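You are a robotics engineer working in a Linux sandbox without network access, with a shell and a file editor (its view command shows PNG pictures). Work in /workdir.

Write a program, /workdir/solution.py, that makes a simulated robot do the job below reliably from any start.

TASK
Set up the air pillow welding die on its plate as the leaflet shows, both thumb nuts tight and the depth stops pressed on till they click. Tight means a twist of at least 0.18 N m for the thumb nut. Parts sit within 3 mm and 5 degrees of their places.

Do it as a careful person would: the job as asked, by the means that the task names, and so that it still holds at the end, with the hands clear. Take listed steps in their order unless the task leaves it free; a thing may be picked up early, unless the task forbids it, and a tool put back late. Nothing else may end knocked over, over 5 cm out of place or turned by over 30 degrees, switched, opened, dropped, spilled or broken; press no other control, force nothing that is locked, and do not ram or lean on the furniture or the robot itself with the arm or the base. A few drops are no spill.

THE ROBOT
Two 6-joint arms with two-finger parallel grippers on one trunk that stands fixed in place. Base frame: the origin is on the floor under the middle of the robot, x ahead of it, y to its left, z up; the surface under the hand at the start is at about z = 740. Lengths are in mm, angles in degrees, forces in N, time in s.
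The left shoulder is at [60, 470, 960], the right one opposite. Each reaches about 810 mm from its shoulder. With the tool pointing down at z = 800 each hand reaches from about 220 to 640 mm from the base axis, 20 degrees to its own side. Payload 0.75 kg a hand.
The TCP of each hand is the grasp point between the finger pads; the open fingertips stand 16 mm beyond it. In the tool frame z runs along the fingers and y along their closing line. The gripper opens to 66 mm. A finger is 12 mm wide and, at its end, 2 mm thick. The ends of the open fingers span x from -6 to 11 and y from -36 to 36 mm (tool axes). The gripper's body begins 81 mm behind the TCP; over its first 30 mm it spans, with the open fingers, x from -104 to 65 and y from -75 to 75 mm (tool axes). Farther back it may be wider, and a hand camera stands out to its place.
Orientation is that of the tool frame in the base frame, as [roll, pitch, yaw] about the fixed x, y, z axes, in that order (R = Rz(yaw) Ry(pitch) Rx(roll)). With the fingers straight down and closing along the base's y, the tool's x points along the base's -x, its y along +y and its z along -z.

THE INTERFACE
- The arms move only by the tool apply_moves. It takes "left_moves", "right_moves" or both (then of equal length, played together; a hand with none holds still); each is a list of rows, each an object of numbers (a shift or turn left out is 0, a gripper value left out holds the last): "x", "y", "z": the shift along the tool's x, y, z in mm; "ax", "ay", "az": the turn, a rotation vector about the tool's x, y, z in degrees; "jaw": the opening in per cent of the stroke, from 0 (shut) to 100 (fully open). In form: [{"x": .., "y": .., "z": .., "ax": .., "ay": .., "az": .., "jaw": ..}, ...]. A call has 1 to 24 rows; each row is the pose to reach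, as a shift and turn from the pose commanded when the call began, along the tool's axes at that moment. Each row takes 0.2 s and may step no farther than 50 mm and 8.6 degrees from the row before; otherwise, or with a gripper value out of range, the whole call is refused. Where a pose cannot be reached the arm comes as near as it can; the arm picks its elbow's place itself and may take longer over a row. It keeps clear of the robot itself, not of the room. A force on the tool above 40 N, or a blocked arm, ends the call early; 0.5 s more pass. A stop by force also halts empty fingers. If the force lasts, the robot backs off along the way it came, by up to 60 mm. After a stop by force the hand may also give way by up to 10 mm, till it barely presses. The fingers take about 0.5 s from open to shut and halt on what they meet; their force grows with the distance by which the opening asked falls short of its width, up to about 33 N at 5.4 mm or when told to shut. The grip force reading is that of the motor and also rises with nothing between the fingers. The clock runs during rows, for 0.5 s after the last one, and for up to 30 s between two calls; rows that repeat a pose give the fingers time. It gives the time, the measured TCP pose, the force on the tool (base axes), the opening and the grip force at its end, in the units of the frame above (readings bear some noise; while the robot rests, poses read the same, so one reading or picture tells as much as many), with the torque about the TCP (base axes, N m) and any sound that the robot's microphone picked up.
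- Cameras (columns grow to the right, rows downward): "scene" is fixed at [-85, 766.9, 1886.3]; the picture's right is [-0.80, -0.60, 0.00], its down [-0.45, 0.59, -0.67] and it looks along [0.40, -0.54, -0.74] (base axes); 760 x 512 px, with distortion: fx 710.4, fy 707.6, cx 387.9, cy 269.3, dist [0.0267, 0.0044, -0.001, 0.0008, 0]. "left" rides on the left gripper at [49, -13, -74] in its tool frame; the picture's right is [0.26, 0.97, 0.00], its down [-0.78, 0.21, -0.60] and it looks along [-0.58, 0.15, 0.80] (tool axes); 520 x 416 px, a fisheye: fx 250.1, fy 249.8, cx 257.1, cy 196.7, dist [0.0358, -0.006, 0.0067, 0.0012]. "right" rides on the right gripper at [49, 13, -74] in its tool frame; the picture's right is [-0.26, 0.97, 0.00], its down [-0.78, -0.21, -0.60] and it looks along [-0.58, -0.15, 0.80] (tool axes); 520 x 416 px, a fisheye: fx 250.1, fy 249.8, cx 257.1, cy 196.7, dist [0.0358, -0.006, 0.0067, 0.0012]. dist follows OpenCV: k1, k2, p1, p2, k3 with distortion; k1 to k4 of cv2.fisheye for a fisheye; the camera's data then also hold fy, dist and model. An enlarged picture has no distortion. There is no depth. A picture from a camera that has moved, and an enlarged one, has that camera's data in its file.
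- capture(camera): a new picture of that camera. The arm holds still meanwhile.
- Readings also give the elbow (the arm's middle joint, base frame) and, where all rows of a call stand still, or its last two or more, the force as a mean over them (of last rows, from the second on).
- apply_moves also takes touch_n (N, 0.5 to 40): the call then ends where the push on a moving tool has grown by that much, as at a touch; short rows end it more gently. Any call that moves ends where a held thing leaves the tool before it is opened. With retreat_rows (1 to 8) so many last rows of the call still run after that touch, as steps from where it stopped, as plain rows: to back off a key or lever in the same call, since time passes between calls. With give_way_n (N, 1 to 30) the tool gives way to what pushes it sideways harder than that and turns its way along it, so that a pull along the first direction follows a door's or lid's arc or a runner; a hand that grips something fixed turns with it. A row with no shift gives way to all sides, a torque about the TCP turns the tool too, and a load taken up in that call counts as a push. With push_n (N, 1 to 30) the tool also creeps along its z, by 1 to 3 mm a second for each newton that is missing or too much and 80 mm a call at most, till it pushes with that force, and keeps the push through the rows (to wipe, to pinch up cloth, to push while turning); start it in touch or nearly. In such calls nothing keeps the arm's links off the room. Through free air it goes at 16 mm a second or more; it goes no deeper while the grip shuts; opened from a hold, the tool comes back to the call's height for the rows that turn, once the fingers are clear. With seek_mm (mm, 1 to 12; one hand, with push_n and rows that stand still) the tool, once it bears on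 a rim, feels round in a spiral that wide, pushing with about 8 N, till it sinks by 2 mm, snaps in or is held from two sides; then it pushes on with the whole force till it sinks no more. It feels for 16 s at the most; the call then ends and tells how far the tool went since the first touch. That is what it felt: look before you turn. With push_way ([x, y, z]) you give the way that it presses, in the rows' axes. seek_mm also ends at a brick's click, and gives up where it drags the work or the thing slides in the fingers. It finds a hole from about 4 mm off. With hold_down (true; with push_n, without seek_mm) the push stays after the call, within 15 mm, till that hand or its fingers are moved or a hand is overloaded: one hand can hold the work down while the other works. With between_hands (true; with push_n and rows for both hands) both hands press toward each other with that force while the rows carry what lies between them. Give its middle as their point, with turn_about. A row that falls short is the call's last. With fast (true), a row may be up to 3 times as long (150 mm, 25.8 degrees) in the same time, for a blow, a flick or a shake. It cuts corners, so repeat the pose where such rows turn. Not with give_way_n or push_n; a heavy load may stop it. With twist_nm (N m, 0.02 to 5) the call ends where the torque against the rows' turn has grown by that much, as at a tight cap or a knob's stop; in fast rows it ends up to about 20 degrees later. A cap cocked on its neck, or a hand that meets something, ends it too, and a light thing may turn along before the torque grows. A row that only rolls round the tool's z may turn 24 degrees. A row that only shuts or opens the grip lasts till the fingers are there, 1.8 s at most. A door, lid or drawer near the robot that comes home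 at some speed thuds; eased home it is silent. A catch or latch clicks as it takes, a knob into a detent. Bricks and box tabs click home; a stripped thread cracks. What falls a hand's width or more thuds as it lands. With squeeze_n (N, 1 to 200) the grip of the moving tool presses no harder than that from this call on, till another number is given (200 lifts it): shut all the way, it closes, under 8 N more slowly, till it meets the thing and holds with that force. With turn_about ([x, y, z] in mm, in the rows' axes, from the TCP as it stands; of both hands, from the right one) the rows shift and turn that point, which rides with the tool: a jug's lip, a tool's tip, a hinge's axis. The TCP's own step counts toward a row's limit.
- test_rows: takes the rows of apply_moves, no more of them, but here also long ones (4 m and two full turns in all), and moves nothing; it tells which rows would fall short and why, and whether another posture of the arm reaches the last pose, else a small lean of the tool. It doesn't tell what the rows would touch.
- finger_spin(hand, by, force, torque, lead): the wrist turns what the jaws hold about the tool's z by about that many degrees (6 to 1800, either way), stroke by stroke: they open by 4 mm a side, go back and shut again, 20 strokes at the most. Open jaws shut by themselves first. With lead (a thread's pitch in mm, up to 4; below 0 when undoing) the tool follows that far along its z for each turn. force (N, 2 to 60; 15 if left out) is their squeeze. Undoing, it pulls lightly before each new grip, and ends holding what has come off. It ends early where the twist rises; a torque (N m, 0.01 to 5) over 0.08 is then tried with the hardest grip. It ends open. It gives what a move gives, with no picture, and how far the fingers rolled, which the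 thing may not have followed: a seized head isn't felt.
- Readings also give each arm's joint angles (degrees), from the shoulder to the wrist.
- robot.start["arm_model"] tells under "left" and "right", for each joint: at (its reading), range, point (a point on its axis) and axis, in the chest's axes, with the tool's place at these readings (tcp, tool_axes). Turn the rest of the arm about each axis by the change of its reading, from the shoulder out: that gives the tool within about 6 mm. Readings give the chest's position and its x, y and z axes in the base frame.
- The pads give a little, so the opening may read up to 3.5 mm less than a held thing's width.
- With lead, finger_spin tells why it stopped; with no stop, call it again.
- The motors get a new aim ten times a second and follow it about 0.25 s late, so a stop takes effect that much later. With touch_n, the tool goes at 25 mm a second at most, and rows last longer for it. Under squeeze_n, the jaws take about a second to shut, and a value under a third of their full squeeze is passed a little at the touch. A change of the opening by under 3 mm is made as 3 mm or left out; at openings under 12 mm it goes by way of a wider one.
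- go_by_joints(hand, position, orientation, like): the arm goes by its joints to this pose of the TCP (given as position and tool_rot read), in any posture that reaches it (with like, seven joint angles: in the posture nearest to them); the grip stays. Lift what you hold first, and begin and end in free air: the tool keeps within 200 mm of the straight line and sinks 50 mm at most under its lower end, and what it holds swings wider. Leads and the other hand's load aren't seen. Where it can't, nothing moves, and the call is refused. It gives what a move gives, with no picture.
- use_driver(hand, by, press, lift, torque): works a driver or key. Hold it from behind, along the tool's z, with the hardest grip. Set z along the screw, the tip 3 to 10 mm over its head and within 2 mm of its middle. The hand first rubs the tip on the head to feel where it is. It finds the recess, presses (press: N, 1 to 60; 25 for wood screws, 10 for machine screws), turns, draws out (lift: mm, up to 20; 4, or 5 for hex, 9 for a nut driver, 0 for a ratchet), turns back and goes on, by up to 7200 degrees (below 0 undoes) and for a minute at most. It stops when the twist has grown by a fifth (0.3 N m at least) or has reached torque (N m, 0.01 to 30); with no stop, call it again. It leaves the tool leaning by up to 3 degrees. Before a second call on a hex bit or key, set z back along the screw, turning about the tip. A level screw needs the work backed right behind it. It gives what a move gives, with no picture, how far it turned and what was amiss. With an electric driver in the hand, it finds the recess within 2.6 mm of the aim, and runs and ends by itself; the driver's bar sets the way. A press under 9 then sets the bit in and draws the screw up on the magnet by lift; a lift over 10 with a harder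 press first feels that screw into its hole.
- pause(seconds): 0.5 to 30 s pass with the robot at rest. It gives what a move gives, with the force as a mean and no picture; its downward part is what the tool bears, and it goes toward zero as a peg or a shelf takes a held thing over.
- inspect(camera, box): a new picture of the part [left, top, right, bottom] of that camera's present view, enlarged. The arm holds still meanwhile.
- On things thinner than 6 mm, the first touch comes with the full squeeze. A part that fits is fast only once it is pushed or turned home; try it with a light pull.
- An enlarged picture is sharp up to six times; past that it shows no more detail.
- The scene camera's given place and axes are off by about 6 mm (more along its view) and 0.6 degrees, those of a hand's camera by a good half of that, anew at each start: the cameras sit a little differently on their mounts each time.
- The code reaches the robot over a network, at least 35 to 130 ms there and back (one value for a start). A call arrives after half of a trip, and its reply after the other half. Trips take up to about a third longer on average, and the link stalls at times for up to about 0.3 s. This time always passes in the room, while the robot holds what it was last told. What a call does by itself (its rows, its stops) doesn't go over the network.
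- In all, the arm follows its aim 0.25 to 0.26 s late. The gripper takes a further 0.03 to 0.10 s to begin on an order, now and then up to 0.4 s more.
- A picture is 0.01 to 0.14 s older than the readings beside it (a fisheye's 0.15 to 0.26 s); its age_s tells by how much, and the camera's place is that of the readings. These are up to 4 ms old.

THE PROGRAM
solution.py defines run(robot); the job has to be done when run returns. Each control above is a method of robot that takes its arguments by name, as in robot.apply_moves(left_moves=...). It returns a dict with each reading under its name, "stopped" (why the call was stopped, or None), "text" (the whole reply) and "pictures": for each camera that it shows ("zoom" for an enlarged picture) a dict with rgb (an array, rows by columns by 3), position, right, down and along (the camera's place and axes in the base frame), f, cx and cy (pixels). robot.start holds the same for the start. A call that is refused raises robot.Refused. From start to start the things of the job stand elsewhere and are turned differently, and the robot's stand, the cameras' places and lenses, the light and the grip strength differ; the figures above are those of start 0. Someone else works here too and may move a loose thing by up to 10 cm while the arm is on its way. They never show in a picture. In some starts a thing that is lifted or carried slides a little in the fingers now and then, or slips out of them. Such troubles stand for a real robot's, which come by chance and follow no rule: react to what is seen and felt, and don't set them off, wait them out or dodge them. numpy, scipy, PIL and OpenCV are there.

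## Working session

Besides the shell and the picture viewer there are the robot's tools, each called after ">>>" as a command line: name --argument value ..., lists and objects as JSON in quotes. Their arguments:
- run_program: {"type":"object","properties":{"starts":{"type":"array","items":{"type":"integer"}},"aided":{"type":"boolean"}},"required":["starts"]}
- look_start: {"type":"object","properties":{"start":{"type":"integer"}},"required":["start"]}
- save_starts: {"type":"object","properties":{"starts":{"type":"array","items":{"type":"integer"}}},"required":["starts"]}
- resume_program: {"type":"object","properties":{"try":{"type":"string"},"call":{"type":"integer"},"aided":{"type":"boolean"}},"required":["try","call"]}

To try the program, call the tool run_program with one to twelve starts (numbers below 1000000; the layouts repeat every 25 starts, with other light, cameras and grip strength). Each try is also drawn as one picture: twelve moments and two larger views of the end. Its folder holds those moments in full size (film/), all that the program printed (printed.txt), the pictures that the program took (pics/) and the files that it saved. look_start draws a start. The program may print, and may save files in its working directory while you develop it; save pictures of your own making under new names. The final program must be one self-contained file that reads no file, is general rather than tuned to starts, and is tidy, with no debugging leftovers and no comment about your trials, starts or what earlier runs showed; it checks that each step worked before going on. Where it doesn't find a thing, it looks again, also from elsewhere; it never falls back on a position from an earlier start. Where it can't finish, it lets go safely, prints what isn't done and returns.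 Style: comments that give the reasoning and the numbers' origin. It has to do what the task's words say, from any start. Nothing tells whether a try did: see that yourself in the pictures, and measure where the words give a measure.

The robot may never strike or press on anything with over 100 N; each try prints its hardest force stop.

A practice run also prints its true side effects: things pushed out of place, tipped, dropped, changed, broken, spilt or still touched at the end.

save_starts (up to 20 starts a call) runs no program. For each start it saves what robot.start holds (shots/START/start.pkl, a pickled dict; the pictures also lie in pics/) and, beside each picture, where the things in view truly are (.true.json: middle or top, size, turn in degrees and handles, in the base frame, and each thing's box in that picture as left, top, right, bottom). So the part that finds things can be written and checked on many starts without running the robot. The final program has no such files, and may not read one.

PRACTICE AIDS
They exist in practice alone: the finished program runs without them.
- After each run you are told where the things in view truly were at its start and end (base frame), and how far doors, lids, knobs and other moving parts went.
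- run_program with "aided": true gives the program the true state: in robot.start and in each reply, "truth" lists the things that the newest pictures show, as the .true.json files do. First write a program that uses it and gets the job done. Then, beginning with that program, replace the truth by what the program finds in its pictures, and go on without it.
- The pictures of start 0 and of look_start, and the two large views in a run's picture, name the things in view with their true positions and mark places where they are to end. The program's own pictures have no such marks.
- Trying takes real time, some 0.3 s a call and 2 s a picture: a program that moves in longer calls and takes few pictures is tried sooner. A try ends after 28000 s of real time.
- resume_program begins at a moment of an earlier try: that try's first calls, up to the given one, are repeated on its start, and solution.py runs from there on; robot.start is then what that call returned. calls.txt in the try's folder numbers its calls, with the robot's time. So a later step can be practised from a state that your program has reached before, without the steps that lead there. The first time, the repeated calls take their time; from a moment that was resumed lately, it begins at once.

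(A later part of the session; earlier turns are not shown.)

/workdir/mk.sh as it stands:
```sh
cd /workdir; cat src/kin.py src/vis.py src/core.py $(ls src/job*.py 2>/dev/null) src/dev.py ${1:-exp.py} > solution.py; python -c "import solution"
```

```bash
cd /workdir && sh mk.sh && wc -l src/*.py solution.py && cat src/kin.py src/vis.py
```

```text
   287 src/core.py
    40 src/dev.py
    99 src/job1.py
   239 src/job2.py
   219 src/job3.py
   276 src/job4.py
   235 src/job5.py
   124 src/kin.py
   286 src/vis.py
  1806 solution.py
  3611 total
import pickle  # dev
import time
from contextlib import suppress
from itertools import chain, count

import cv2
import numpy as np
from scipy.linalg import block_diag
from scipy.spatial import ConvexHull
from scipy.spatial.transform import Rotation as Rot
from scipy.special import expit

# ---------------------------------------------------------------- poses and the arms' geometry
# Lengths are in mm and angles in degrees; a pose is a 4 x 4 matrix. The links are those of the robot's arm model.
TABLE = 740.0
SIDE = {'left': 1, 'right': -1}
SHOULDER = {hand: np.array([60.0, 470 * side, 960]) for hand, side in SIDE.items()}
UPPER, FORE, HAND = np.array([59.55, 300.0]), 300.0, 199.7


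def rotm(v):
    return cv2.Rodrigues(np.radians(np.asarray(v, float)))[0]


def rotvec(R):
    return np.degrees(Rot.from_matrix(R).as_rotvec())


def rx(a):
    return rotm([a, 0, 0])


def ry(a):
    return rotm([0, a, 0])


def rz(a):
    return rotm([0, 0, a])


def pose(R=np.eye(3), p=(0, 0, 0)):
    T = np.eye(4)
    T[:3, :3], T[:3, 3] = R, p
    return T


def inv(T):
    return pose(T[:3, :3].T, -T[:3, :3].T @ T[:3, 3])


def move(T, P):
    return P @ T[:3, :3].T + T[:3, 3]


def lifted(T, height):
    return pose(p=(0, 0, height)) @ T


def twist(T):
    return np.r_[T[:3, 3], rotvec(T[:3, :3])]


def untwist(x):
    return pose(rotm(x[3:]), x[:3])


def unit(v):
    return v / np.linalg.norm(v, axis=-1, keepdims=True)


def wrap(a):
    return (a + 180) % 360 - 180


def tool(azimuth, tilt):
    """Fingers down, with their tips leaning by `tilt` towards `azimuth`; they close across that direction."""
    return rz(azimuth) @ ry(180 - tilt)


TIP = pose(p=(3.6, 0, 16))  # the middle of the fingertips in the tool frame


def fk(hand, q):
    """The tool's pose at the joint angles q: waist, shoulder, elbow, forearm roll, wrist pitch, wrist roll."""
    s = SIDE[hand]
    R = rz(-s * q[0]) @ ry(q[1])
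    p = SHOULDER[hand] + R @ [UPPER[0], 0, UPPER[1]]
    R = R @ ry(q[2] - 90)
    p = p + R[:, 0] * FORE
    R = R @ rx(-s * q[3]) @ ry(q[4]) @ rx(-s * q[5]) @ ry(90)
    return pose(R, p + R[:, 2] * HAND)


def ik(hand, T):
    """The joint angles, elbow up, for one tool pose or a stack of them; NaN where out of reach."""
    s, upper, kink = SIDE[hand], np.hypot(*UPPER), np.arctan2(*UPPER)
    w = T[..., :3, 3] - T[..., :3, 2] * HAND - SHOULDER[hand]
    far = np.linalg.norm(w, axis=-1)
    d = np.where(far < upper + FORE, far, np.nan)
    waist, rise = np.arctan2(w[..., 1], w[..., 0]), np.arcsin(w[..., 2] / far)
    shoulder = np.pi / 2 - kink - rise - np.arccos((d * d + upper ** 2 - FORE ** 2) / (2 * upper * d))
    elbow = kink + np.arccos((d * d - upper ** 2 - FORE ** 2) / (2 * upper * FORE))
    # The forearm's axes, and the tool's axes in them, give the wrist's three angles.
    dip = shoulder + elbow - np.pi / 2
    along = np.stack([np.cos(waist) * np.cos(dip), np.sin(waist) * np.cos(dip), -np.sin(dip)], -1)
    across = np.stack([-np.sin(waist), np.cos(waist), 0 * waist], -1)
    M = np.stack([along, across, np.cross(along, across)], -2) @ T[..., :3, :3]
    wrist = (-s * np.arctan2(M[..., 1, 2], -M[..., 2, 2]), np.arccos(np.clip(M[..., 0, 2], -1, 1)),
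             -s * np.arctan2(M[..., 0, 1], -M[..., 0, 0]))
    return np.degrees(np.stack([-s * waist, shoulder, elbow, *wrist], -1))


def read_pose(reading, hand):
    turn = Rot.from_euler('xyz', reading[hand + '_tool_rot'], degrees=True)
    return pose(turn.as_matrix(), reading[hand + '_position'])


def read_q(reading, hand):
    """The third of the seven angles in a reading belongs to a joint that these arms don't have."""
    return np.delete(reading[hand + '_joint angles'], 2)


def reach(hand, T):
    return np.linalg.norm(T[:3, 3] - T[:3, 2] * HAND - SHOULDER[hand])


# ---------------------------------------------------------------- shapes
class Piece:
    """A convex lump of one colour: its planes (for rays) and edges (for outlines)."""
    def __init__(self, points, colour):
        self.points, self.colour = np.array(points, float), colour
        hull = ConvexHull(self.points)
        self.planes, face = np.unique(np.round(hull.equations, 4) + 0.0, axis=0, return_inverse=True)
        face = face.ravel()
        edges = [(s[k - 1], s[k - 2], face[i], face[j])
                 for i, s in enumerate(hull.simplices) for k, j in enumerate(hull.neighbors[i])
                 if j > i and face[i] != face[j]]
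        self.edges = np.array(edges)
        self.middle = (self.points.min(0) + self.points.max(0)) / 2
        self.radius = np.linalg.norm(self.points - self.middle, axis=1).max()


def box(x0, x1, y0, y1, z0, z1, colour, bevel=0.0):
    lo, hi = np.minimum([x0, y0, z0], [x1, y1, z1]), np.maximum([x0, y0, z0], [x1, y1, z1])
    signs = np.array([[i, j, k] for i in (-1, 1) for j in (-1, 1) for k in (-1, 1)])
    return Piece([(lo + hi) / 2 + s * ((hi - lo) / 2 - bevel * (1 - e)) for s in signs for e in np.eye(3)], colour)


def peg(x, y, r, z0, z1, colour, top=0.0, foot=0.0):
    a = np.radians(np.arange(0, 360, 10))
    rings = [(r - foot, z0), (r, z0 + foot), (r, z1 - top), (r - top, z1)]
    return Piece([(x + q * np.cos(t), y + q * np.sin(t), z) for q, z in rings for t in a], colour)


def hole(x, r, z):
    """The mouth of a hole, as a thin disc that is darker than the face around it."""
    return peg(x, 0, r, z - 0.1, z + 0.02, 'hole')


def arc_wall(x, y, r0, r1, z0, z1, n=9):
    a = np.radians(np.linspace(0, 90, n + 1))
    return [Piece([(x + r * np.cos(t), y + r * np.sin(t), z) for r in (r0, r1) for t in a[i:i + 2] for z in (z0, z1)],
                  'brass') for i in range(n)]


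def rule(half):
    return [box(-half, half, -7.85, 7.85, 0, 8, 'brass', 1.1), box(-half, half, -2.85, 2.85, 6, 34, 'brass', 0.7)]


def finger(side):
    """One finger in the tip frame at zero opening: a wedge whose face toes in by 6 degrees, and its round root."""
    wedge = [(5, 0, 0), (-5, 0, 0), (5, 1.5, 0), (-5, 1.5, 0),
             (19.9, 5, -50), (-23, 5, -50), (14.6, 24.3, -50), (-23, 24.3, -50)]
    root = [(x, y, z) for x in (-23, 14) for y, z in ((5, -50), (24, -50), (31, -56), (34, -66), (30, -88), (9, -88))]
    return [Piece([(x, side * y, z) for x, y, z in part], 'dark') for part in (wedge, root)]


FINGERS = {side: finger(side) for side in (-1, 1)}
# The rest of the hand in the tip frame: the fingers' rail, the camera in use, and the block opposite to it.
HAND_BODY = [box(-24, 18, -75, 75, -118, -90, 'dark'), box(32, 60, -26, 26, -110, -86, 'dark'),
             box(-124, -20, -27, 27, -152, -106, 'dark'), box(-30, 30, -40, 40, -230, -116, 'dark')]
SHAPES = {
    'corner': [box(-17, 17, -17, 17, 0, 8, 'brass', 1.1)] + arc_wall(-17, -17, 23, 29, 6, 34),
    'long': rule(102.8),
    'short': rule(47.8),
    'ring': [peg(0, 0, 15, 0, 26, 'brass', 0.7, 1.2), hole(0, 11, 26)],
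    'button': [peg(0, 0, 9, 0, 26, 'brass', 0.7, 1.2), hole(0, 4.3, 26)],
    'bar': [box(-71, 71, -10, 10, 0, 10, 'blue', 0.3), hole(0, 4.9, 10), hole(45, 3.7, 10), hole(-45, 3.7, 10)],
    'nut': [peg(0, 0, 12.8, 0, 14, 'red', 1.4, 1.4), hole(0, 4.2, 14)],
    'stop': [peg(0, 0, 9, 0, 24, 'pale', 0.8, 0.8), hole(0, 4.3, 0.08)],
    # The plate's outer sides mirror the mat, so they count as green.
    'plate': [box(-99, 99, -171, 171, 0, 10, 'pale')]
             + [box(83.5 * s, 99.8 * s, -171.8, 171.8, 9, 18, 'pale') for s in (-1, 1)]
             + [box(-90, 90, 138.5 * s, 171.8 * s, 9, 18, 'pale') for s in (-1, 1)]
             + [box(99.8 * s, 100 * s, -172, 172, 0, 17.8, 'green') for s in (-1, 1)]
             + [box(-100, 100, 171.8 * s, 172 * s, 0, 17.8, 'green') for s in (-1, 1)]
             + [box(-66.5, 66.5, -103.5, 103.5, 9, 18, 'pale'), box(-48.5, 48.5, -121.5, 121.5, 9, 18, 'pale')]
             + [peg(x, y, 3, 17, 26, 'dark', 1.4) for x in (-45, 45) for y in (-55, 55)]
             + [peg(x, 0, 4, 17, 30, 'dark', 1.3) for x in (-42, 0, 42)]
             + [peg(50 * s, 156 * s, 4, 17, 30, 'dark', 1.3) for s in (-1, 1)]
             + [peg(-26, 99, 10.6, 17, 28, 'dark', 1.3)]
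             + [peg(0, y, 4, 17, 39, 'pale', 1.2) for y in (-55, 55)],
}
LIKE_AFTER = {'corner': 360, 'long': 180, 'short': 180, 'bar': 180}  # a turn by so much; the other parts are round


def cloud(pieces, step):
    """Points all over the pieces' surface."""
    points = []
    for p in pieces:
        axes = [np.linspace(a, b, int((b - a) / step) + 2) for a, b in zip(p.points.min(0), p.points.max(0))]
        grid = np.stack(np.meshgrid(*axes), -1).reshape(-1, 3)
        depth = (grid @ p.planes[:, :3].T + p.planes[:, 3]).max(1)
        points += [grid[(depth < 0.01) & (depth > -step)], p.points]
        if len(p.edges) < 40:
            points += [np.linspace(a, b, int(np.linalg.norm(b - a) / step) + 2) for a, b in p.points[p.edges[:, :2]]]
    return np.vstack(points)


CLOUDS = {kind: cloud(pieces, 1.7) for kind, pieces in SHAPES.items()}
FINGER_CLOUD = {s: cloud(FINGERS[s][:1], 3.5) for s in (-1, 1)}
ROOT_CLOUD = {s: cloud(FINGERS[s][1:], 10) for s in (-1, 1)}
BODY_CLOUD = cloud(HAND_BODY, 14)


# ---------------------------------------------------------------- pictures
class View:
    """A picture with its lens; `pose` is where the camera is believed to be."""
    def __init__(self, picture, camera_pose=None, mat=None):
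        self.rgb = picture['rgb'].astype(np.float32)
        self.f = np.array([picture['f'], picture.get('fy', picture['f'])])
        self.c = np.array([picture['cx'], picture['cy']])
        self.model, self.dist = picture.get('model'), picture.get('dist')
        axes = np.stack([picture[k] for k in ('right', 'down', 'along')], 1)
        self.given = pose(Rot.from_matrix(axes).as_matrix(), picture['position'])
        self.pose = self.given if camera_pose is None else camera_pose
        self.zoom, self.fingers = self.f[0] / 250, []
        self.gain = np.float32([0.6, 1, 0.85] / (table_colour(self.rgb) if mat is None else mat))

    def project(self, P):
        P = (P - self.pose[:3, 3]) @ self.pose[:3, :3]
        r = np.maximum(np.hypot(P[..., 0], P[..., 1]), 1e-9)
        t = np.minimum(np.arctan2(r, P[..., 2]), 1.4)
        if self.model == 'fisheye':
            t = t * np.polyval([*self.dist[::-1], 1], t * t)
        else:
            t = np.tan(t)
        return self.c + self.f * P[..., :2] * (t / r)[..., None]

    def at(self, uv):
        uv = uv.astype(np.float32)
        return cv2.remap(self.rgb, uv[..., 0], uv[..., 1], cv2.INTER_LINEAR)

    def inside(self, uv, margin=3):
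        h, w = self.rgb.shape[:2]
        ok = (uv > margin).all(-1) & (uv[..., 0] < w - 1 - margin) & (uv[..., 1] < h - 1 - margin)
        if self.model == 'fisheye':
            ok &= np.linalg.norm(uv - self.c, axis=-1) < 258
        return ok


def first_hits(eye, rays, bodies):
    """Distance and colour of what each ray from `eye` meets first among bodies (pieces, pose)."""
    depth, colour = np.full(len(rays), np.inf), np.full(len(rays), 'green', dtype=object)
    for pieces, T in bodies:
        o, d = move(inv(T), eye), rays @ T[:3, :3]
        for p in pieces:
            to = p.middle - o
            near = np.flatnonzero(to @ to - np.maximum(d @ to, 0) ** 2 < p.radius ** 2 + 1)
            if not len(near):
                continue
            slope = d[near] @ p.planes[:, :3].T
            slope[slope == 0] = 1e-12
            t = -(p.planes[:, :3] @ o + p.planes[:, 3]) / slope
            enter, leave = np.where(slope < 0, t, -np.inf).max(1), np.where(slope > 0, t, np.inf).min(1)
            hit = (enter < leave) & (enter > 0) & (enter < depth[near])
            depth[near[hit]], colour[near[hit]] = enter[hit], p.colour
    return depth, colour


def outline(view, bodies, others=(), spacing=4.0):
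    """Visible points where the bodies' colour should end: places, outward normals, colours in and out."""
    eye = view.pose[:3, 3]
    P, N, inner = [], [], []
    for pieces, T in bodies:
        o = move(inv(T), eye)
        for p in pieces:
            front = p.planes[:, :3] @ o + p.planes[:, 3] > 0
            e = p.edges[front[p.edges[:, 2]] != front[p.edges[:, 3]]]
            if not len(e):
                continue
            a, along = p.points[e[:, 0]], p.points[e[:, 1]] - p.points[e[:, 0]]
            angle = np.linalg.norm(unit(a + along - o) - unit(a - o), axis=1)
            ends = np.r_[0, np.cumsum(angle)]
            at = np.arange(0.5, ends[-1] * view.f[0] / spacing) * spacing / view.f[0]
            i = np.minimum(np.searchsorted(ends, at) - 1, len(e) - 1)
            q = a[i] + along[i] * ((at - ends[i]) / angle[i])[:, None]
            n = unit(np.cross(along[i], q - o))
            n *= np.sign(((q - p.points.mean(0)) * n).sum(1))[:, None]
            P.append(move(T, q)), N.append(n @ T[:3, :3].T)
            inner += [p.colour] * len(q)
    if not P:
        return [np.zeros(0)] * 4
    P, N, inner = np.vstack(P), np.vstack(N), np.array(inner, dtype=object)
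    keep = view.inside(view.project(P))
    P, N, inner = P[keep], N[keep], inner[keep]
    far = np.linalg.norm(P - eye, axis=1)
    px = (far / view.f[0])[:, None]
    everything = list(bodies) + list(others)
    d_out, outer = first_hits(eye, unit(P + 1.5 * px * N - eye), everything)
    d_in, seen = first_hits(eye, unit(P - 0.7 * px * N - eye), everything)
    keep = (seen == inner) & (outer != inner) & (d_out > far - 1.5) & (np.isfinite(d_in))
    return P[keep], N[keep], inner[keep], outer[keep]


def table_colour(rgb):
    """Mean colour of the green mat, which serves as the reference for white balance and brightness."""
    c = rgb[::4, ::4].reshape(-1, 3).astype(float)
    mat = c[(c[:, 0] < 0.78 * c[:, 1]) & (c[:, 2] < 1.02 * c[:, 1]) & (c[:, 2] > 0.65 * c[:, 1]) & (c[:, 1] > 50)]
    return np.median(mat, axis=0) if len(mat) > 50 else None


def likeness(c):
    """How much each white-balanced colour (the mat reads 0.6, 1, 0.85) looks like each material, 0 to 1."""
    r, g, b = c[..., 0] + 0.02, c[..., 1] + 0.02, c[..., 2] + 0.02
    v, rg, bg = np.maximum(np.maximum(r, g), b), np.log(r / g), np.log(b / g)
    step = lambda x, at, width: expit((x - at) / width)
    lit = step(v, 0.3, 0.05)
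    red = step(rg, 0.6, 0.08) * step(bg, -0.6, 0.1)
    blue = step(bg, 0.26, 0.04) * step(-rg, 0.16, 0.04)
    brass = step(-bg, 0.4, 0.06) * step(rg, -0.4, 0.06) * (1 - red) * step(v, 0.12, 0.02)
    rest = (1 - red) * (1 - blue) * (1 - brass)
    green = rest * step(-rg, 0.27, 0.05)
    return {'red': red, 'blue': blue, 'brass': brass, 'green': green * step(v, 0.2, 0.04),
            'pale': (rest - green) * step(v, 0.45, 0.08), 'dark': (rest - green * lit) * step(-v, -0.55, 0.08)}


def find_edges(view, P, N, inner, outer, span):
    """Searches `span` px along each outline normal for the step from the inner to the outer colour."""
    uv = view.project(P)
    t = unit(view.project(P + 0.1 * np.cross(N, unit(P - view.pose[:3, 3]))) - uv)
    n = np.stack([t[:, 1], -t[:, 0]], 1)
    n *= np.sign((n * (view.project(P + 0.1 * N) - uv)).sum(1))[:, None]
    s = np.arange(-span - 3, span + 3.1, 0.5)
    line = uv[:, None] + n[:, None] * s[:, None]
    c = sum(view.at(line + k * t[:, None]) for k in (-1, 0, 1)) / 3 * view.gain
    like = likeness(c)
    like['hole'] = np.clip(1.6 - 2 * c.sum(2) / (c.sum(2).max(1, keepdims=True) + 0.01), 0, 1)
    # Seen at a grazing angle over the plate, brass mirrors it and is only a little yellower than the plate is.
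    blueness = np.log((c[..., 2] + 0.05) / (c[..., 0] + 0.05))
    tinted = expit((blueness.max(1, keepdims=True) - blueness - 0.13) / 0.025) * (outer == 'pale')[:, None]
    like['brass'] = np.maximum(like['brass'], tinted)
    is_in, is_out = np.zeros(c.shape[:2]), np.zeros(c.shape[:2])
    for name, m in like.items():
        is_in[inner == name], is_out[outer == name] = m[inner == name], m[outer == name]
    slope = np.linalg.norm(c[:, 2:] - c[:, :-2], axis=2)[:, 4:-4]
    fits = np.clip(is_in[:, 1:-9] - is_in[:, 9:-1], 0, 1) * (0.3 + 0.7 * is_out[:, 9:-1]) * view.inside(line[:, 5:-5])
    s = s[5:-5]
    score = fits * np.sqrt(slope) * np.exp(-0.5 * (s / span) ** 2)
    i = 1 + np.argmax(score[:, 1:-1], axis=1)
    k = np.arange(len(P))
    # The centre of the colour slope around the best step gives the edge to a fraction of a pixel.
    j = np.clip(i[:, None] + np.arange(-3, 4), 0, len(s) - 1)
    w = slope[k[:, None], j] ** 3 + 1e-12
    at = (w * s[j]).sum(1) / w.sum(1)
    # Light spills over into the darker side, by about 0.3 px at a black and white edge.
    inside, outside = c[k, i].sum(1), c[k, i + 10].sum(1)
    at -= 0.4 * (inside - outside) / (inside + outside + 0.1)
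    return uv + n * at[:, None], n, fits[k, i] > 0.2


class Fit:
    """Pose of a rigid thing, with its covariance (own axes; mm, degrees) and the share of its outline found."""
    def __init__(self, T, cov, share, count):
        self.T, self.cov, self.share, self.count = T, cov, share, count


def fit_pose(views, group, T0, sigma, others=(), spans=(12, 6, 3, 2), start=None):
    """Fits a group of (pieces, offset) to the pictures, beginning at T0, which is trusted to `sigma`."""
    T, swell = T0 if start is None else start, 0.0
    # A seventh unknown lets all edges lie a little wide or narrow, as gloss makes them: 0.2 mm is likely.
    prior = block_diag(np.diag(1 / np.square(sigma)) if np.ndim(sigma) == 1 else np.linalg.inv(sigma), 1 / 0.2 ** 2)
    for span in spans:
        seen, total = [], 0
        for view in views:
            P, N, inner, outer = outline(view, [(p, T @ o) for p, o in group], view.fingers + list(others))
            total += len(P)
            if len(P):
                uv, n, ok = find_edges(view, P, N, inner, outer, span * view.zoom ** 0.7)
                seen.append((view, move(inv(T), P[ok]), uv[ok], n[ok]))
        if sum(len(s[1]) for s in seen) < 6:
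            return Fit(T, np.linalg.inv(prior)[:6, :6], 0.0, 0)
        for scale in (span / 2, span / 3, span / 4, span / 5):
            J, res, w = [], [], []
            for view, Q, uv, n in seen:
                at = view.project(move(T, Q))
                g = np.stack([((view.project(move(T, Q + 0.05 * e)) - at) * n).sum(1) / 0.05 for e in np.eye(3)], 1)
                J.append(np.c_[g, np.radians(np.cross(Q, g)), np.linalg.norm(g, axis=1)])
                res.append(((at - uv) * n).sum(1) + swell * J[-1][:, 6])
                w.append(1 / (view.zoom * (1 + (res[-1] / (scale * view.zoom ** 0.7)) ** 2)) ** 2)
            J, res, w = np.vstack(J), np.concatenate(res), np.concatenate(w)
            # Neighbouring points share their errors, so each counts as good to 1 px of the whole picture only.
            H = J.T @ (w[:, None] * J) + prior
            change = -np.linalg.solve(H, J.T @ (w * res) + prior @ np.r_[twist(inv(T0) @ T), swell])
            T, swell = T @ untwist(change[:6]), swell + change[6]
    good = sum(int((np.abs(r) < 1.2 * view.zoom ** 0.4).sum())
               for (view, *_), r in zip(seen, np.split(res, np.cumsum([len(s[1]) for s in seen]))))
    fit = Fit(T, np.linalg.inv(H)[:6, :6], good / total, good)
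    fit.seen, fit.res, fit.w, fit.swell = seen, res, w, swell  # dev
    return fit
```

```bash
cd /workdir && cat src/core.py
```

```text
# ---------------------------------------------------------------- calibration
class Calibration:
    """Kalman filter over each arm's errors and the plate's place, fed by what the hand cameras see.

    Per arm: six joint offsets, the camera's shift and turn on its mount, and a shift of the shoulder.
    The table top at z = 740 fixes the height and the level of the frame.
    """
    ARM = [1.0, 1.2, 1.2, 2, 2, 2] + [3.5] * 3 + [0.35] * 3 + [4] * 3
    AT = {'left': 0, 'right': 15}

    def __init__(self, start):
        self.x = np.zeros(33)
        self.P = np.diag(np.square(self.ARM * 2 + [20, 20, 5]))
        self.mount = {h: inv(read_pose(start, h)) @ View(start['pictures'][h], mat=np.ones(3)).given for h in SIDE}

    def errors(self, hand, x=None):
        return (self.x if x is None else x)[self.AT[hand]:][:15]

    def tip(self, hand, q, x=None):
        e = self.errors(hand, x)
        return pose(p=e[12:]) @ fk(hand, q + e[:6]) @ TIP

    def camera_in_tip(self, hand, x=None):
        return inv(TIP) @ self.mount[hand] @ untwist(self.errors(hand, x)[6:12])

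    def camera(self, hand, q, x=None):
        return self.tip(hand, q, x) @ self.camera_in_tip(hand, x)

    def joints(self, hand, T):
        """Joint readings at which the tip truly is at T."""
        e = self.errors(hand)
        return ik(hand, pose(p=-e[12:]) @ T @ inv(TIP)) - e[:6]

    def plate(self, x=None):
        x = self.x if x is None else x
        return pose(rz(x[32]), (x[30], x[31], TABLE))

    def loosen_plate(self, mm, degrees):
        self.P[30:, 30:] += np.diag(np.square([mm, mm, degrees]))

    def slope(self, model, x):
        back = inv(model(x))
        return np.stack([twist(back @ model(x + 0.01 * e)) / 0.01 for e in np.eye(len(x))], 1)

    def doubt(self, model, noise):
        """Covariance of the pose that `model` predicts, with the `noise` that no parameter explains."""
        J = self.slope(model, self.x)
        return J @ self.P @ J.T + np.diag(np.square(noise))

    def learn(self, model, noise, seen, cov):
        """Takes in a pose that was fitted with doubt(model, noise) as its prior."""
        x = self.x
        for _ in range(2):
            J = self.slope(model, x)
            S = J @ self.P @ J.T + np.diag(np.square(noise))
            K = self.P @ J.T @ np.linalg.inv(S)
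            x = self.x + K @ (twist(inv(model(x)) @ seen) + J @ (x - self.x))
        w, V = np.linalg.eigh(S - cov)
        self.x, self.P = x, self.P - K @ (V * np.maximum(w, 0)) @ V.T @ K.T


# ---------------------------------------------------------------- arms
class Trouble(Exception):
    """A step did not work out."""


class Arm:
    """One arm, moved by the true pose of the middle of its fingertips."""
    GIVE = np.array([0.72, 0.24, 0.22, 0.7, 0.7, 2.0])  # degrees by which each joint yields to 1 N m

    def __init__(self, rig, hand):
        self.rig, self.hand, self.cal = rig, hand, rig.cal
        self.aim = self.goal = self.q
        self.mat = self.lens = self.load = None
        self.force = np.zeros(3)

    def joints_at(self, T):
        """The pose reading resolves the joints more finely than their own readings do."""
        coarse, fine = read_q(self.rig.reading, self.hand), ik(self.hand, T)
        return fine if np.abs(fine - coarse).max() < 2 else coarse

    @property
    def q(self):
        return self.joints_at(read_pose(self.rig.reading, self.hand))

    @property
    def tip(self):
        return self.cal.tip(self.hand, self.q)

    @property
    def width(self):
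        return self.rig.reading[self.hand + '_width']

    def sag(self, q):
        """Degrees by which the joints yield to the weight of arm and load, and to the work that the tip pushes on."""
        at = lambda q: (fk(self.hand, q) @ TIP)[:3, 3] / 1000
        levers = np.array([at(q + 0.01 * e) - at(q) for e in np.eye(6)]) / np.radians(0.01)
        upper = UPPER @ [np.cos(np.radians(q[1])), np.sin(np.radians(q[1]))]
        fore = FORE * np.cos(np.radians(q[1] + q[2] - 90))
        # The hand weighs like 0.25 kg at the tip, and the links add their own share.
        weight = 9.81 * (0.25 + (self.load.mass if self.load else 0))
        links = [0, 0.0031 * upper + 0.0016 * fore - 0.18, 0.0015 * fore - 0.08, 0, 0, 0]
        return links - self.GIVE * (levers @ (self.force + [0, 0, weight]))

    def play(self, q):
        """Degrees by which friction lets each joint rest to either side of that; the shoulder's grows with its load."""
        return np.array([0.24, 0.33 + 0.35 * abs(self.sag(q)[1]), 0.32, 0.08, 0.08, 0.22])

    def joints_for(self, T):
        q = self.cal.joints(self.hand, T)
        if np.isnan(q).any():
            raise Trouble('a pose is out of reach')
        return q

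    def send(self, aim):
        T = fk(self.hand, aim)
        try:
            reply = self.rig.call('go_by_joints', hand=self.hand, position=T[:3, 3].tolist(),
                                  orientation=Rot.from_matrix(T[:3, :3]).as_euler('xyz', degrees=True).tolist(),
                                  like=np.insert(aim, 2, 0).tolist())
        except Trouble:  # a wide turn of the wrist is refused
            return self.rows(self.between(self.aim, aim, 45))
        return self.sent(aim, reply)

    def between(self, a, b, pace):
        """Joint angles from a to b, in rows of at most `pace` mm and 8 degrees."""
        poses = [fk(self.hand, q) for q in np.linspace(a, b, 9)]
        steps = np.array([twist(inv(P) @ Q) for P, Q in zip(poses, poses[1:])]).reshape(-1, 2, 3)
        count = 8 * (np.linalg.norm(steps, axis=2) / [pace, 8]).max()
        return list(np.linspace(a, b, int(count) + 2)[1:])

    def sent(self, aim, reply):
        self.aim = aim
        if reply['stopped']:
            self.aim = self.goal = self.q
        return self.checked(reply)

    def checked(self, reply):
        if self.load and self.width < self.load.hold.width - 4:  # the pads give by 3.5 mm at most
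            kind, self.load = self.load.kind, None
            raise Trouble(f'a {kind} has slipped out of the fingers')
        return reply

    def rows(self, aims, jaw=None, **options):
        """Plays joint angles as rows, in calls short enough to turn the tool by less than half a turn."""
        while True:
            back, rows = inv(fk(self.hand, self.aim)), []
            for aim in aims[:22]:
                rows.append(dict(zip(('x', 'y', 'z', 'ax', 'ay', 'az'), twist(back @ fk(self.hand, aim)).round(3).tolist())))
                if jaw is not None:
                    rows[-1]['jaw'] = jaw
            reply = self.sent(aim, self.rig.call('apply_moves', **{self.hand + '_moves': rows}, **options))
            aims = aims[22:]
            if reply['stopped'] or not len(aims):
                return reply

    def go(self, T):
        """Goes to T, aiming beyond it by what sag and friction will take away."""
        self.goal = goal = self.joints_for(T)
        self.force = np.zeros(3)
        return self.send(goal - self.sag(goal) + (self.play(goal) + [0, 0, 0.18, 0, 0, 0.08]) * np.clip((goal - self.q) / 0.3, -1, 1))

    def step(self, T, gain=0.8):
        """A short move to T: each joint's aim takes up its slack, then adds the way and most of the last miss."""
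        q, goal = self.q, self.joints_for(T)
        d = goal - self.goal + gain * (self.goal - q)
        way = np.sign(d) * (np.abs(d) > 0.03)
        self.goal = goal
        self.send(self.aim + way * np.maximum(0.87 * self.play(q) + way * (q - self.aim - self.sag(q)), 0) + d)
        return self.rest()

    def glide(self, stops, pace=4):
        """Moves through stops, each a pose and a force to push with there.

        Every joint takes up its slack in a row of its own before it has to move, or the tip would swerve.
        """
        aims, here = [self.aim], self.q - self.sag(self.q)
        for T, self.force in stops:
            self.goal = self.joints_for(T)
            there = self.goal - self.sag(self.goal)
            slack = self.play(self.goal) * np.clip((there - here) / 0.1, -1, 1)
            aims += self.between(aims[-1], here + slack, 45) + self.between(here + slack, there + slack, pace)
            here = there
        return self.rows(aims[1:] + aims[-1:])

    def miss(self, T, points=np.zeros((1, 3))):
        """How far the worst of some points of the tip frame is from its place: sideways, and too high."""
        d = move(self.tip, points) - move(T, points)
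        return np.linalg.norm(d[:, :2], axis=1).max(), d[:, 2].mean()

    def settle(self, T, sideways, height, points=np.zeros((1, 3)), tries=12):
        for _ in range(tries):
            off, high = self.miss(T, points)
            if off < sideways and abs(high) < height:
                return True
            self.step(T)
            sideways *= 1.04
        return False

    def jaws(self, opening, **options):
        return self.rows([self.aim], jaw=float(np.clip(opening / 0.66, 0, 100)), **options)

    def roll(self, spin, **options):
        """Turns the wrist alone to the angle `spin`, in rows of under 24 degrees."""
        self.goal = np.r_[self.goal[:5], spin]
        count = int(abs(spin - self.aim[5]) / 23.5) + 1
        return self.rows(np.linspace(self.aim, np.r_[self.aim[:5], spin], count + 1)[1:], **options)

    def rest(self):
        return self.checked(self.rig.call('pause', seconds=0.5))  # the joints are still coming to rest when a move returns

    def look(self, at=None, size=0):
        """The whole picture, or an enlarged one of `size` mm around the point `at`, with the camera's true pose."""
        if at is None:
            time.sleep(0.3)  # a fisheye's picture is up to 0.26 s old
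            picture = self.rig.call('capture', camera=self.hand)['pictures'][self.hand]
            mat = table_colour(picture['rgb'])
            self.mat, self.lens = self.mat if mat is None else mat, picture
        else:
            whole = View(self.lens, self.cal.camera(self.hand, self.q), self.mat)
            half = np.clip(size * whole.f[0] / np.linalg.norm(at - whole.pose[:3, 3]) / 2, 44, 200)
            u, v = np.clip(whole.project(at), half, np.array(whole.rgb.shape[1::-1]) - half)
            box = [int(u - half), int(v - half), int(u + half), int(v + half)]
            picture = self.rig.call('inspect', camera=self.hand, box=box)['pictures']['zoom']
        view = View(picture, mat=self.mat)
        view.hand, view.width = self.hand, self.width
        view.q = self.joints_at(view.given @ inv(self.cal.mount[self.hand]))
        return self.rig.place(view)


def fingers(tip, width):
    return [(FINGERS[s], tip @ pose(p=(0, s * width / 2, 0))) for s in (-1, 1)]


class Rig:
    def __init__(self, robot):
        self.robot, self.reading, self.clicked = robot, robot.start, False
        self.cal = Calibration(robot.start)
        self.arms = {h: Arm(self, h) for h in SIDE}

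    def call(self, name, **options):
        try:
            reply = getattr(self.robot, name)(**options)
        except self.robot.Refused as refusal:
            raise Trouble(f'the robot refused a move: {refusal}') from None
        if 'left_position' in reply:
            self.reading = reply
        self.clicked |= any(sound in str(reply.get('heard')) for sound in ('snap', 'click'))
        return reply

    def place(self, view):
        """Gives a view the pose that the calibration now holds for it."""
        view.tip = self.cal.tip(view.hand, view.q)
        view.pose = view.tip @ self.cal.camera_in_tip(view.hand)
        view.fingers = fingers(view.tip, view.width)
        return view

    def see_fingers(self, view):
        """The fingertips in the picture tell how the camera sits on its mount."""
        model, noise = (lambda x: inv(self.cal.camera_in_tip(view.hand, x))), [0.3, 0.2, 0.3, 0.15, 0.15, 0.15]
        self.place(view)
        group = [(pieces[:1], T) for pieces, T in fingers(np.eye(4), view.width)]
        view.fingers = [(pieces[1:], T) for pieces, T in view.fingers]
        fit = fit_pose([view], group, view.tip, self.cal.doubt(model, noise), spans=(24, 12, 6, 3, 2))
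        if fit.share > 0.5:
            self.cal.learn(model, noise, inv(view.pose) @ fit.T, fit.cov)
        return fit

    def see_plate(self, views, group, others=()):
        """Fits the plate, with what is on it, to pictures from one pose and learns from that."""
        first = views[0]
        model = lambda x: inv(self.cal.camera(first.hand, first.q, x)) @ self.cal.plate(x)
        noise = [0.5, 0.5, 0.6, 0.1, 0.1, 0.1]
        for view in views:
            self.place(view)
        doubt = self.cal.doubt(model, noise)
        spans = (25, 16, 10, 6, 3, 2) if np.trace(doubt[:3, :3]) > 25 else (8, 4, 2, 2)
        fit = fit_pose(views, group, self.cal.plate(), doubt, others, spans)
        if fit.share > 0.5 and fit.count > 40:
            seen = inv(first.pose) @ fit.T
            self.cal.learn(model, noise, seen, fit.cov)
            for view in views:
                self.place(view)
            fit.T = first.pose @ seen
        return fit
```

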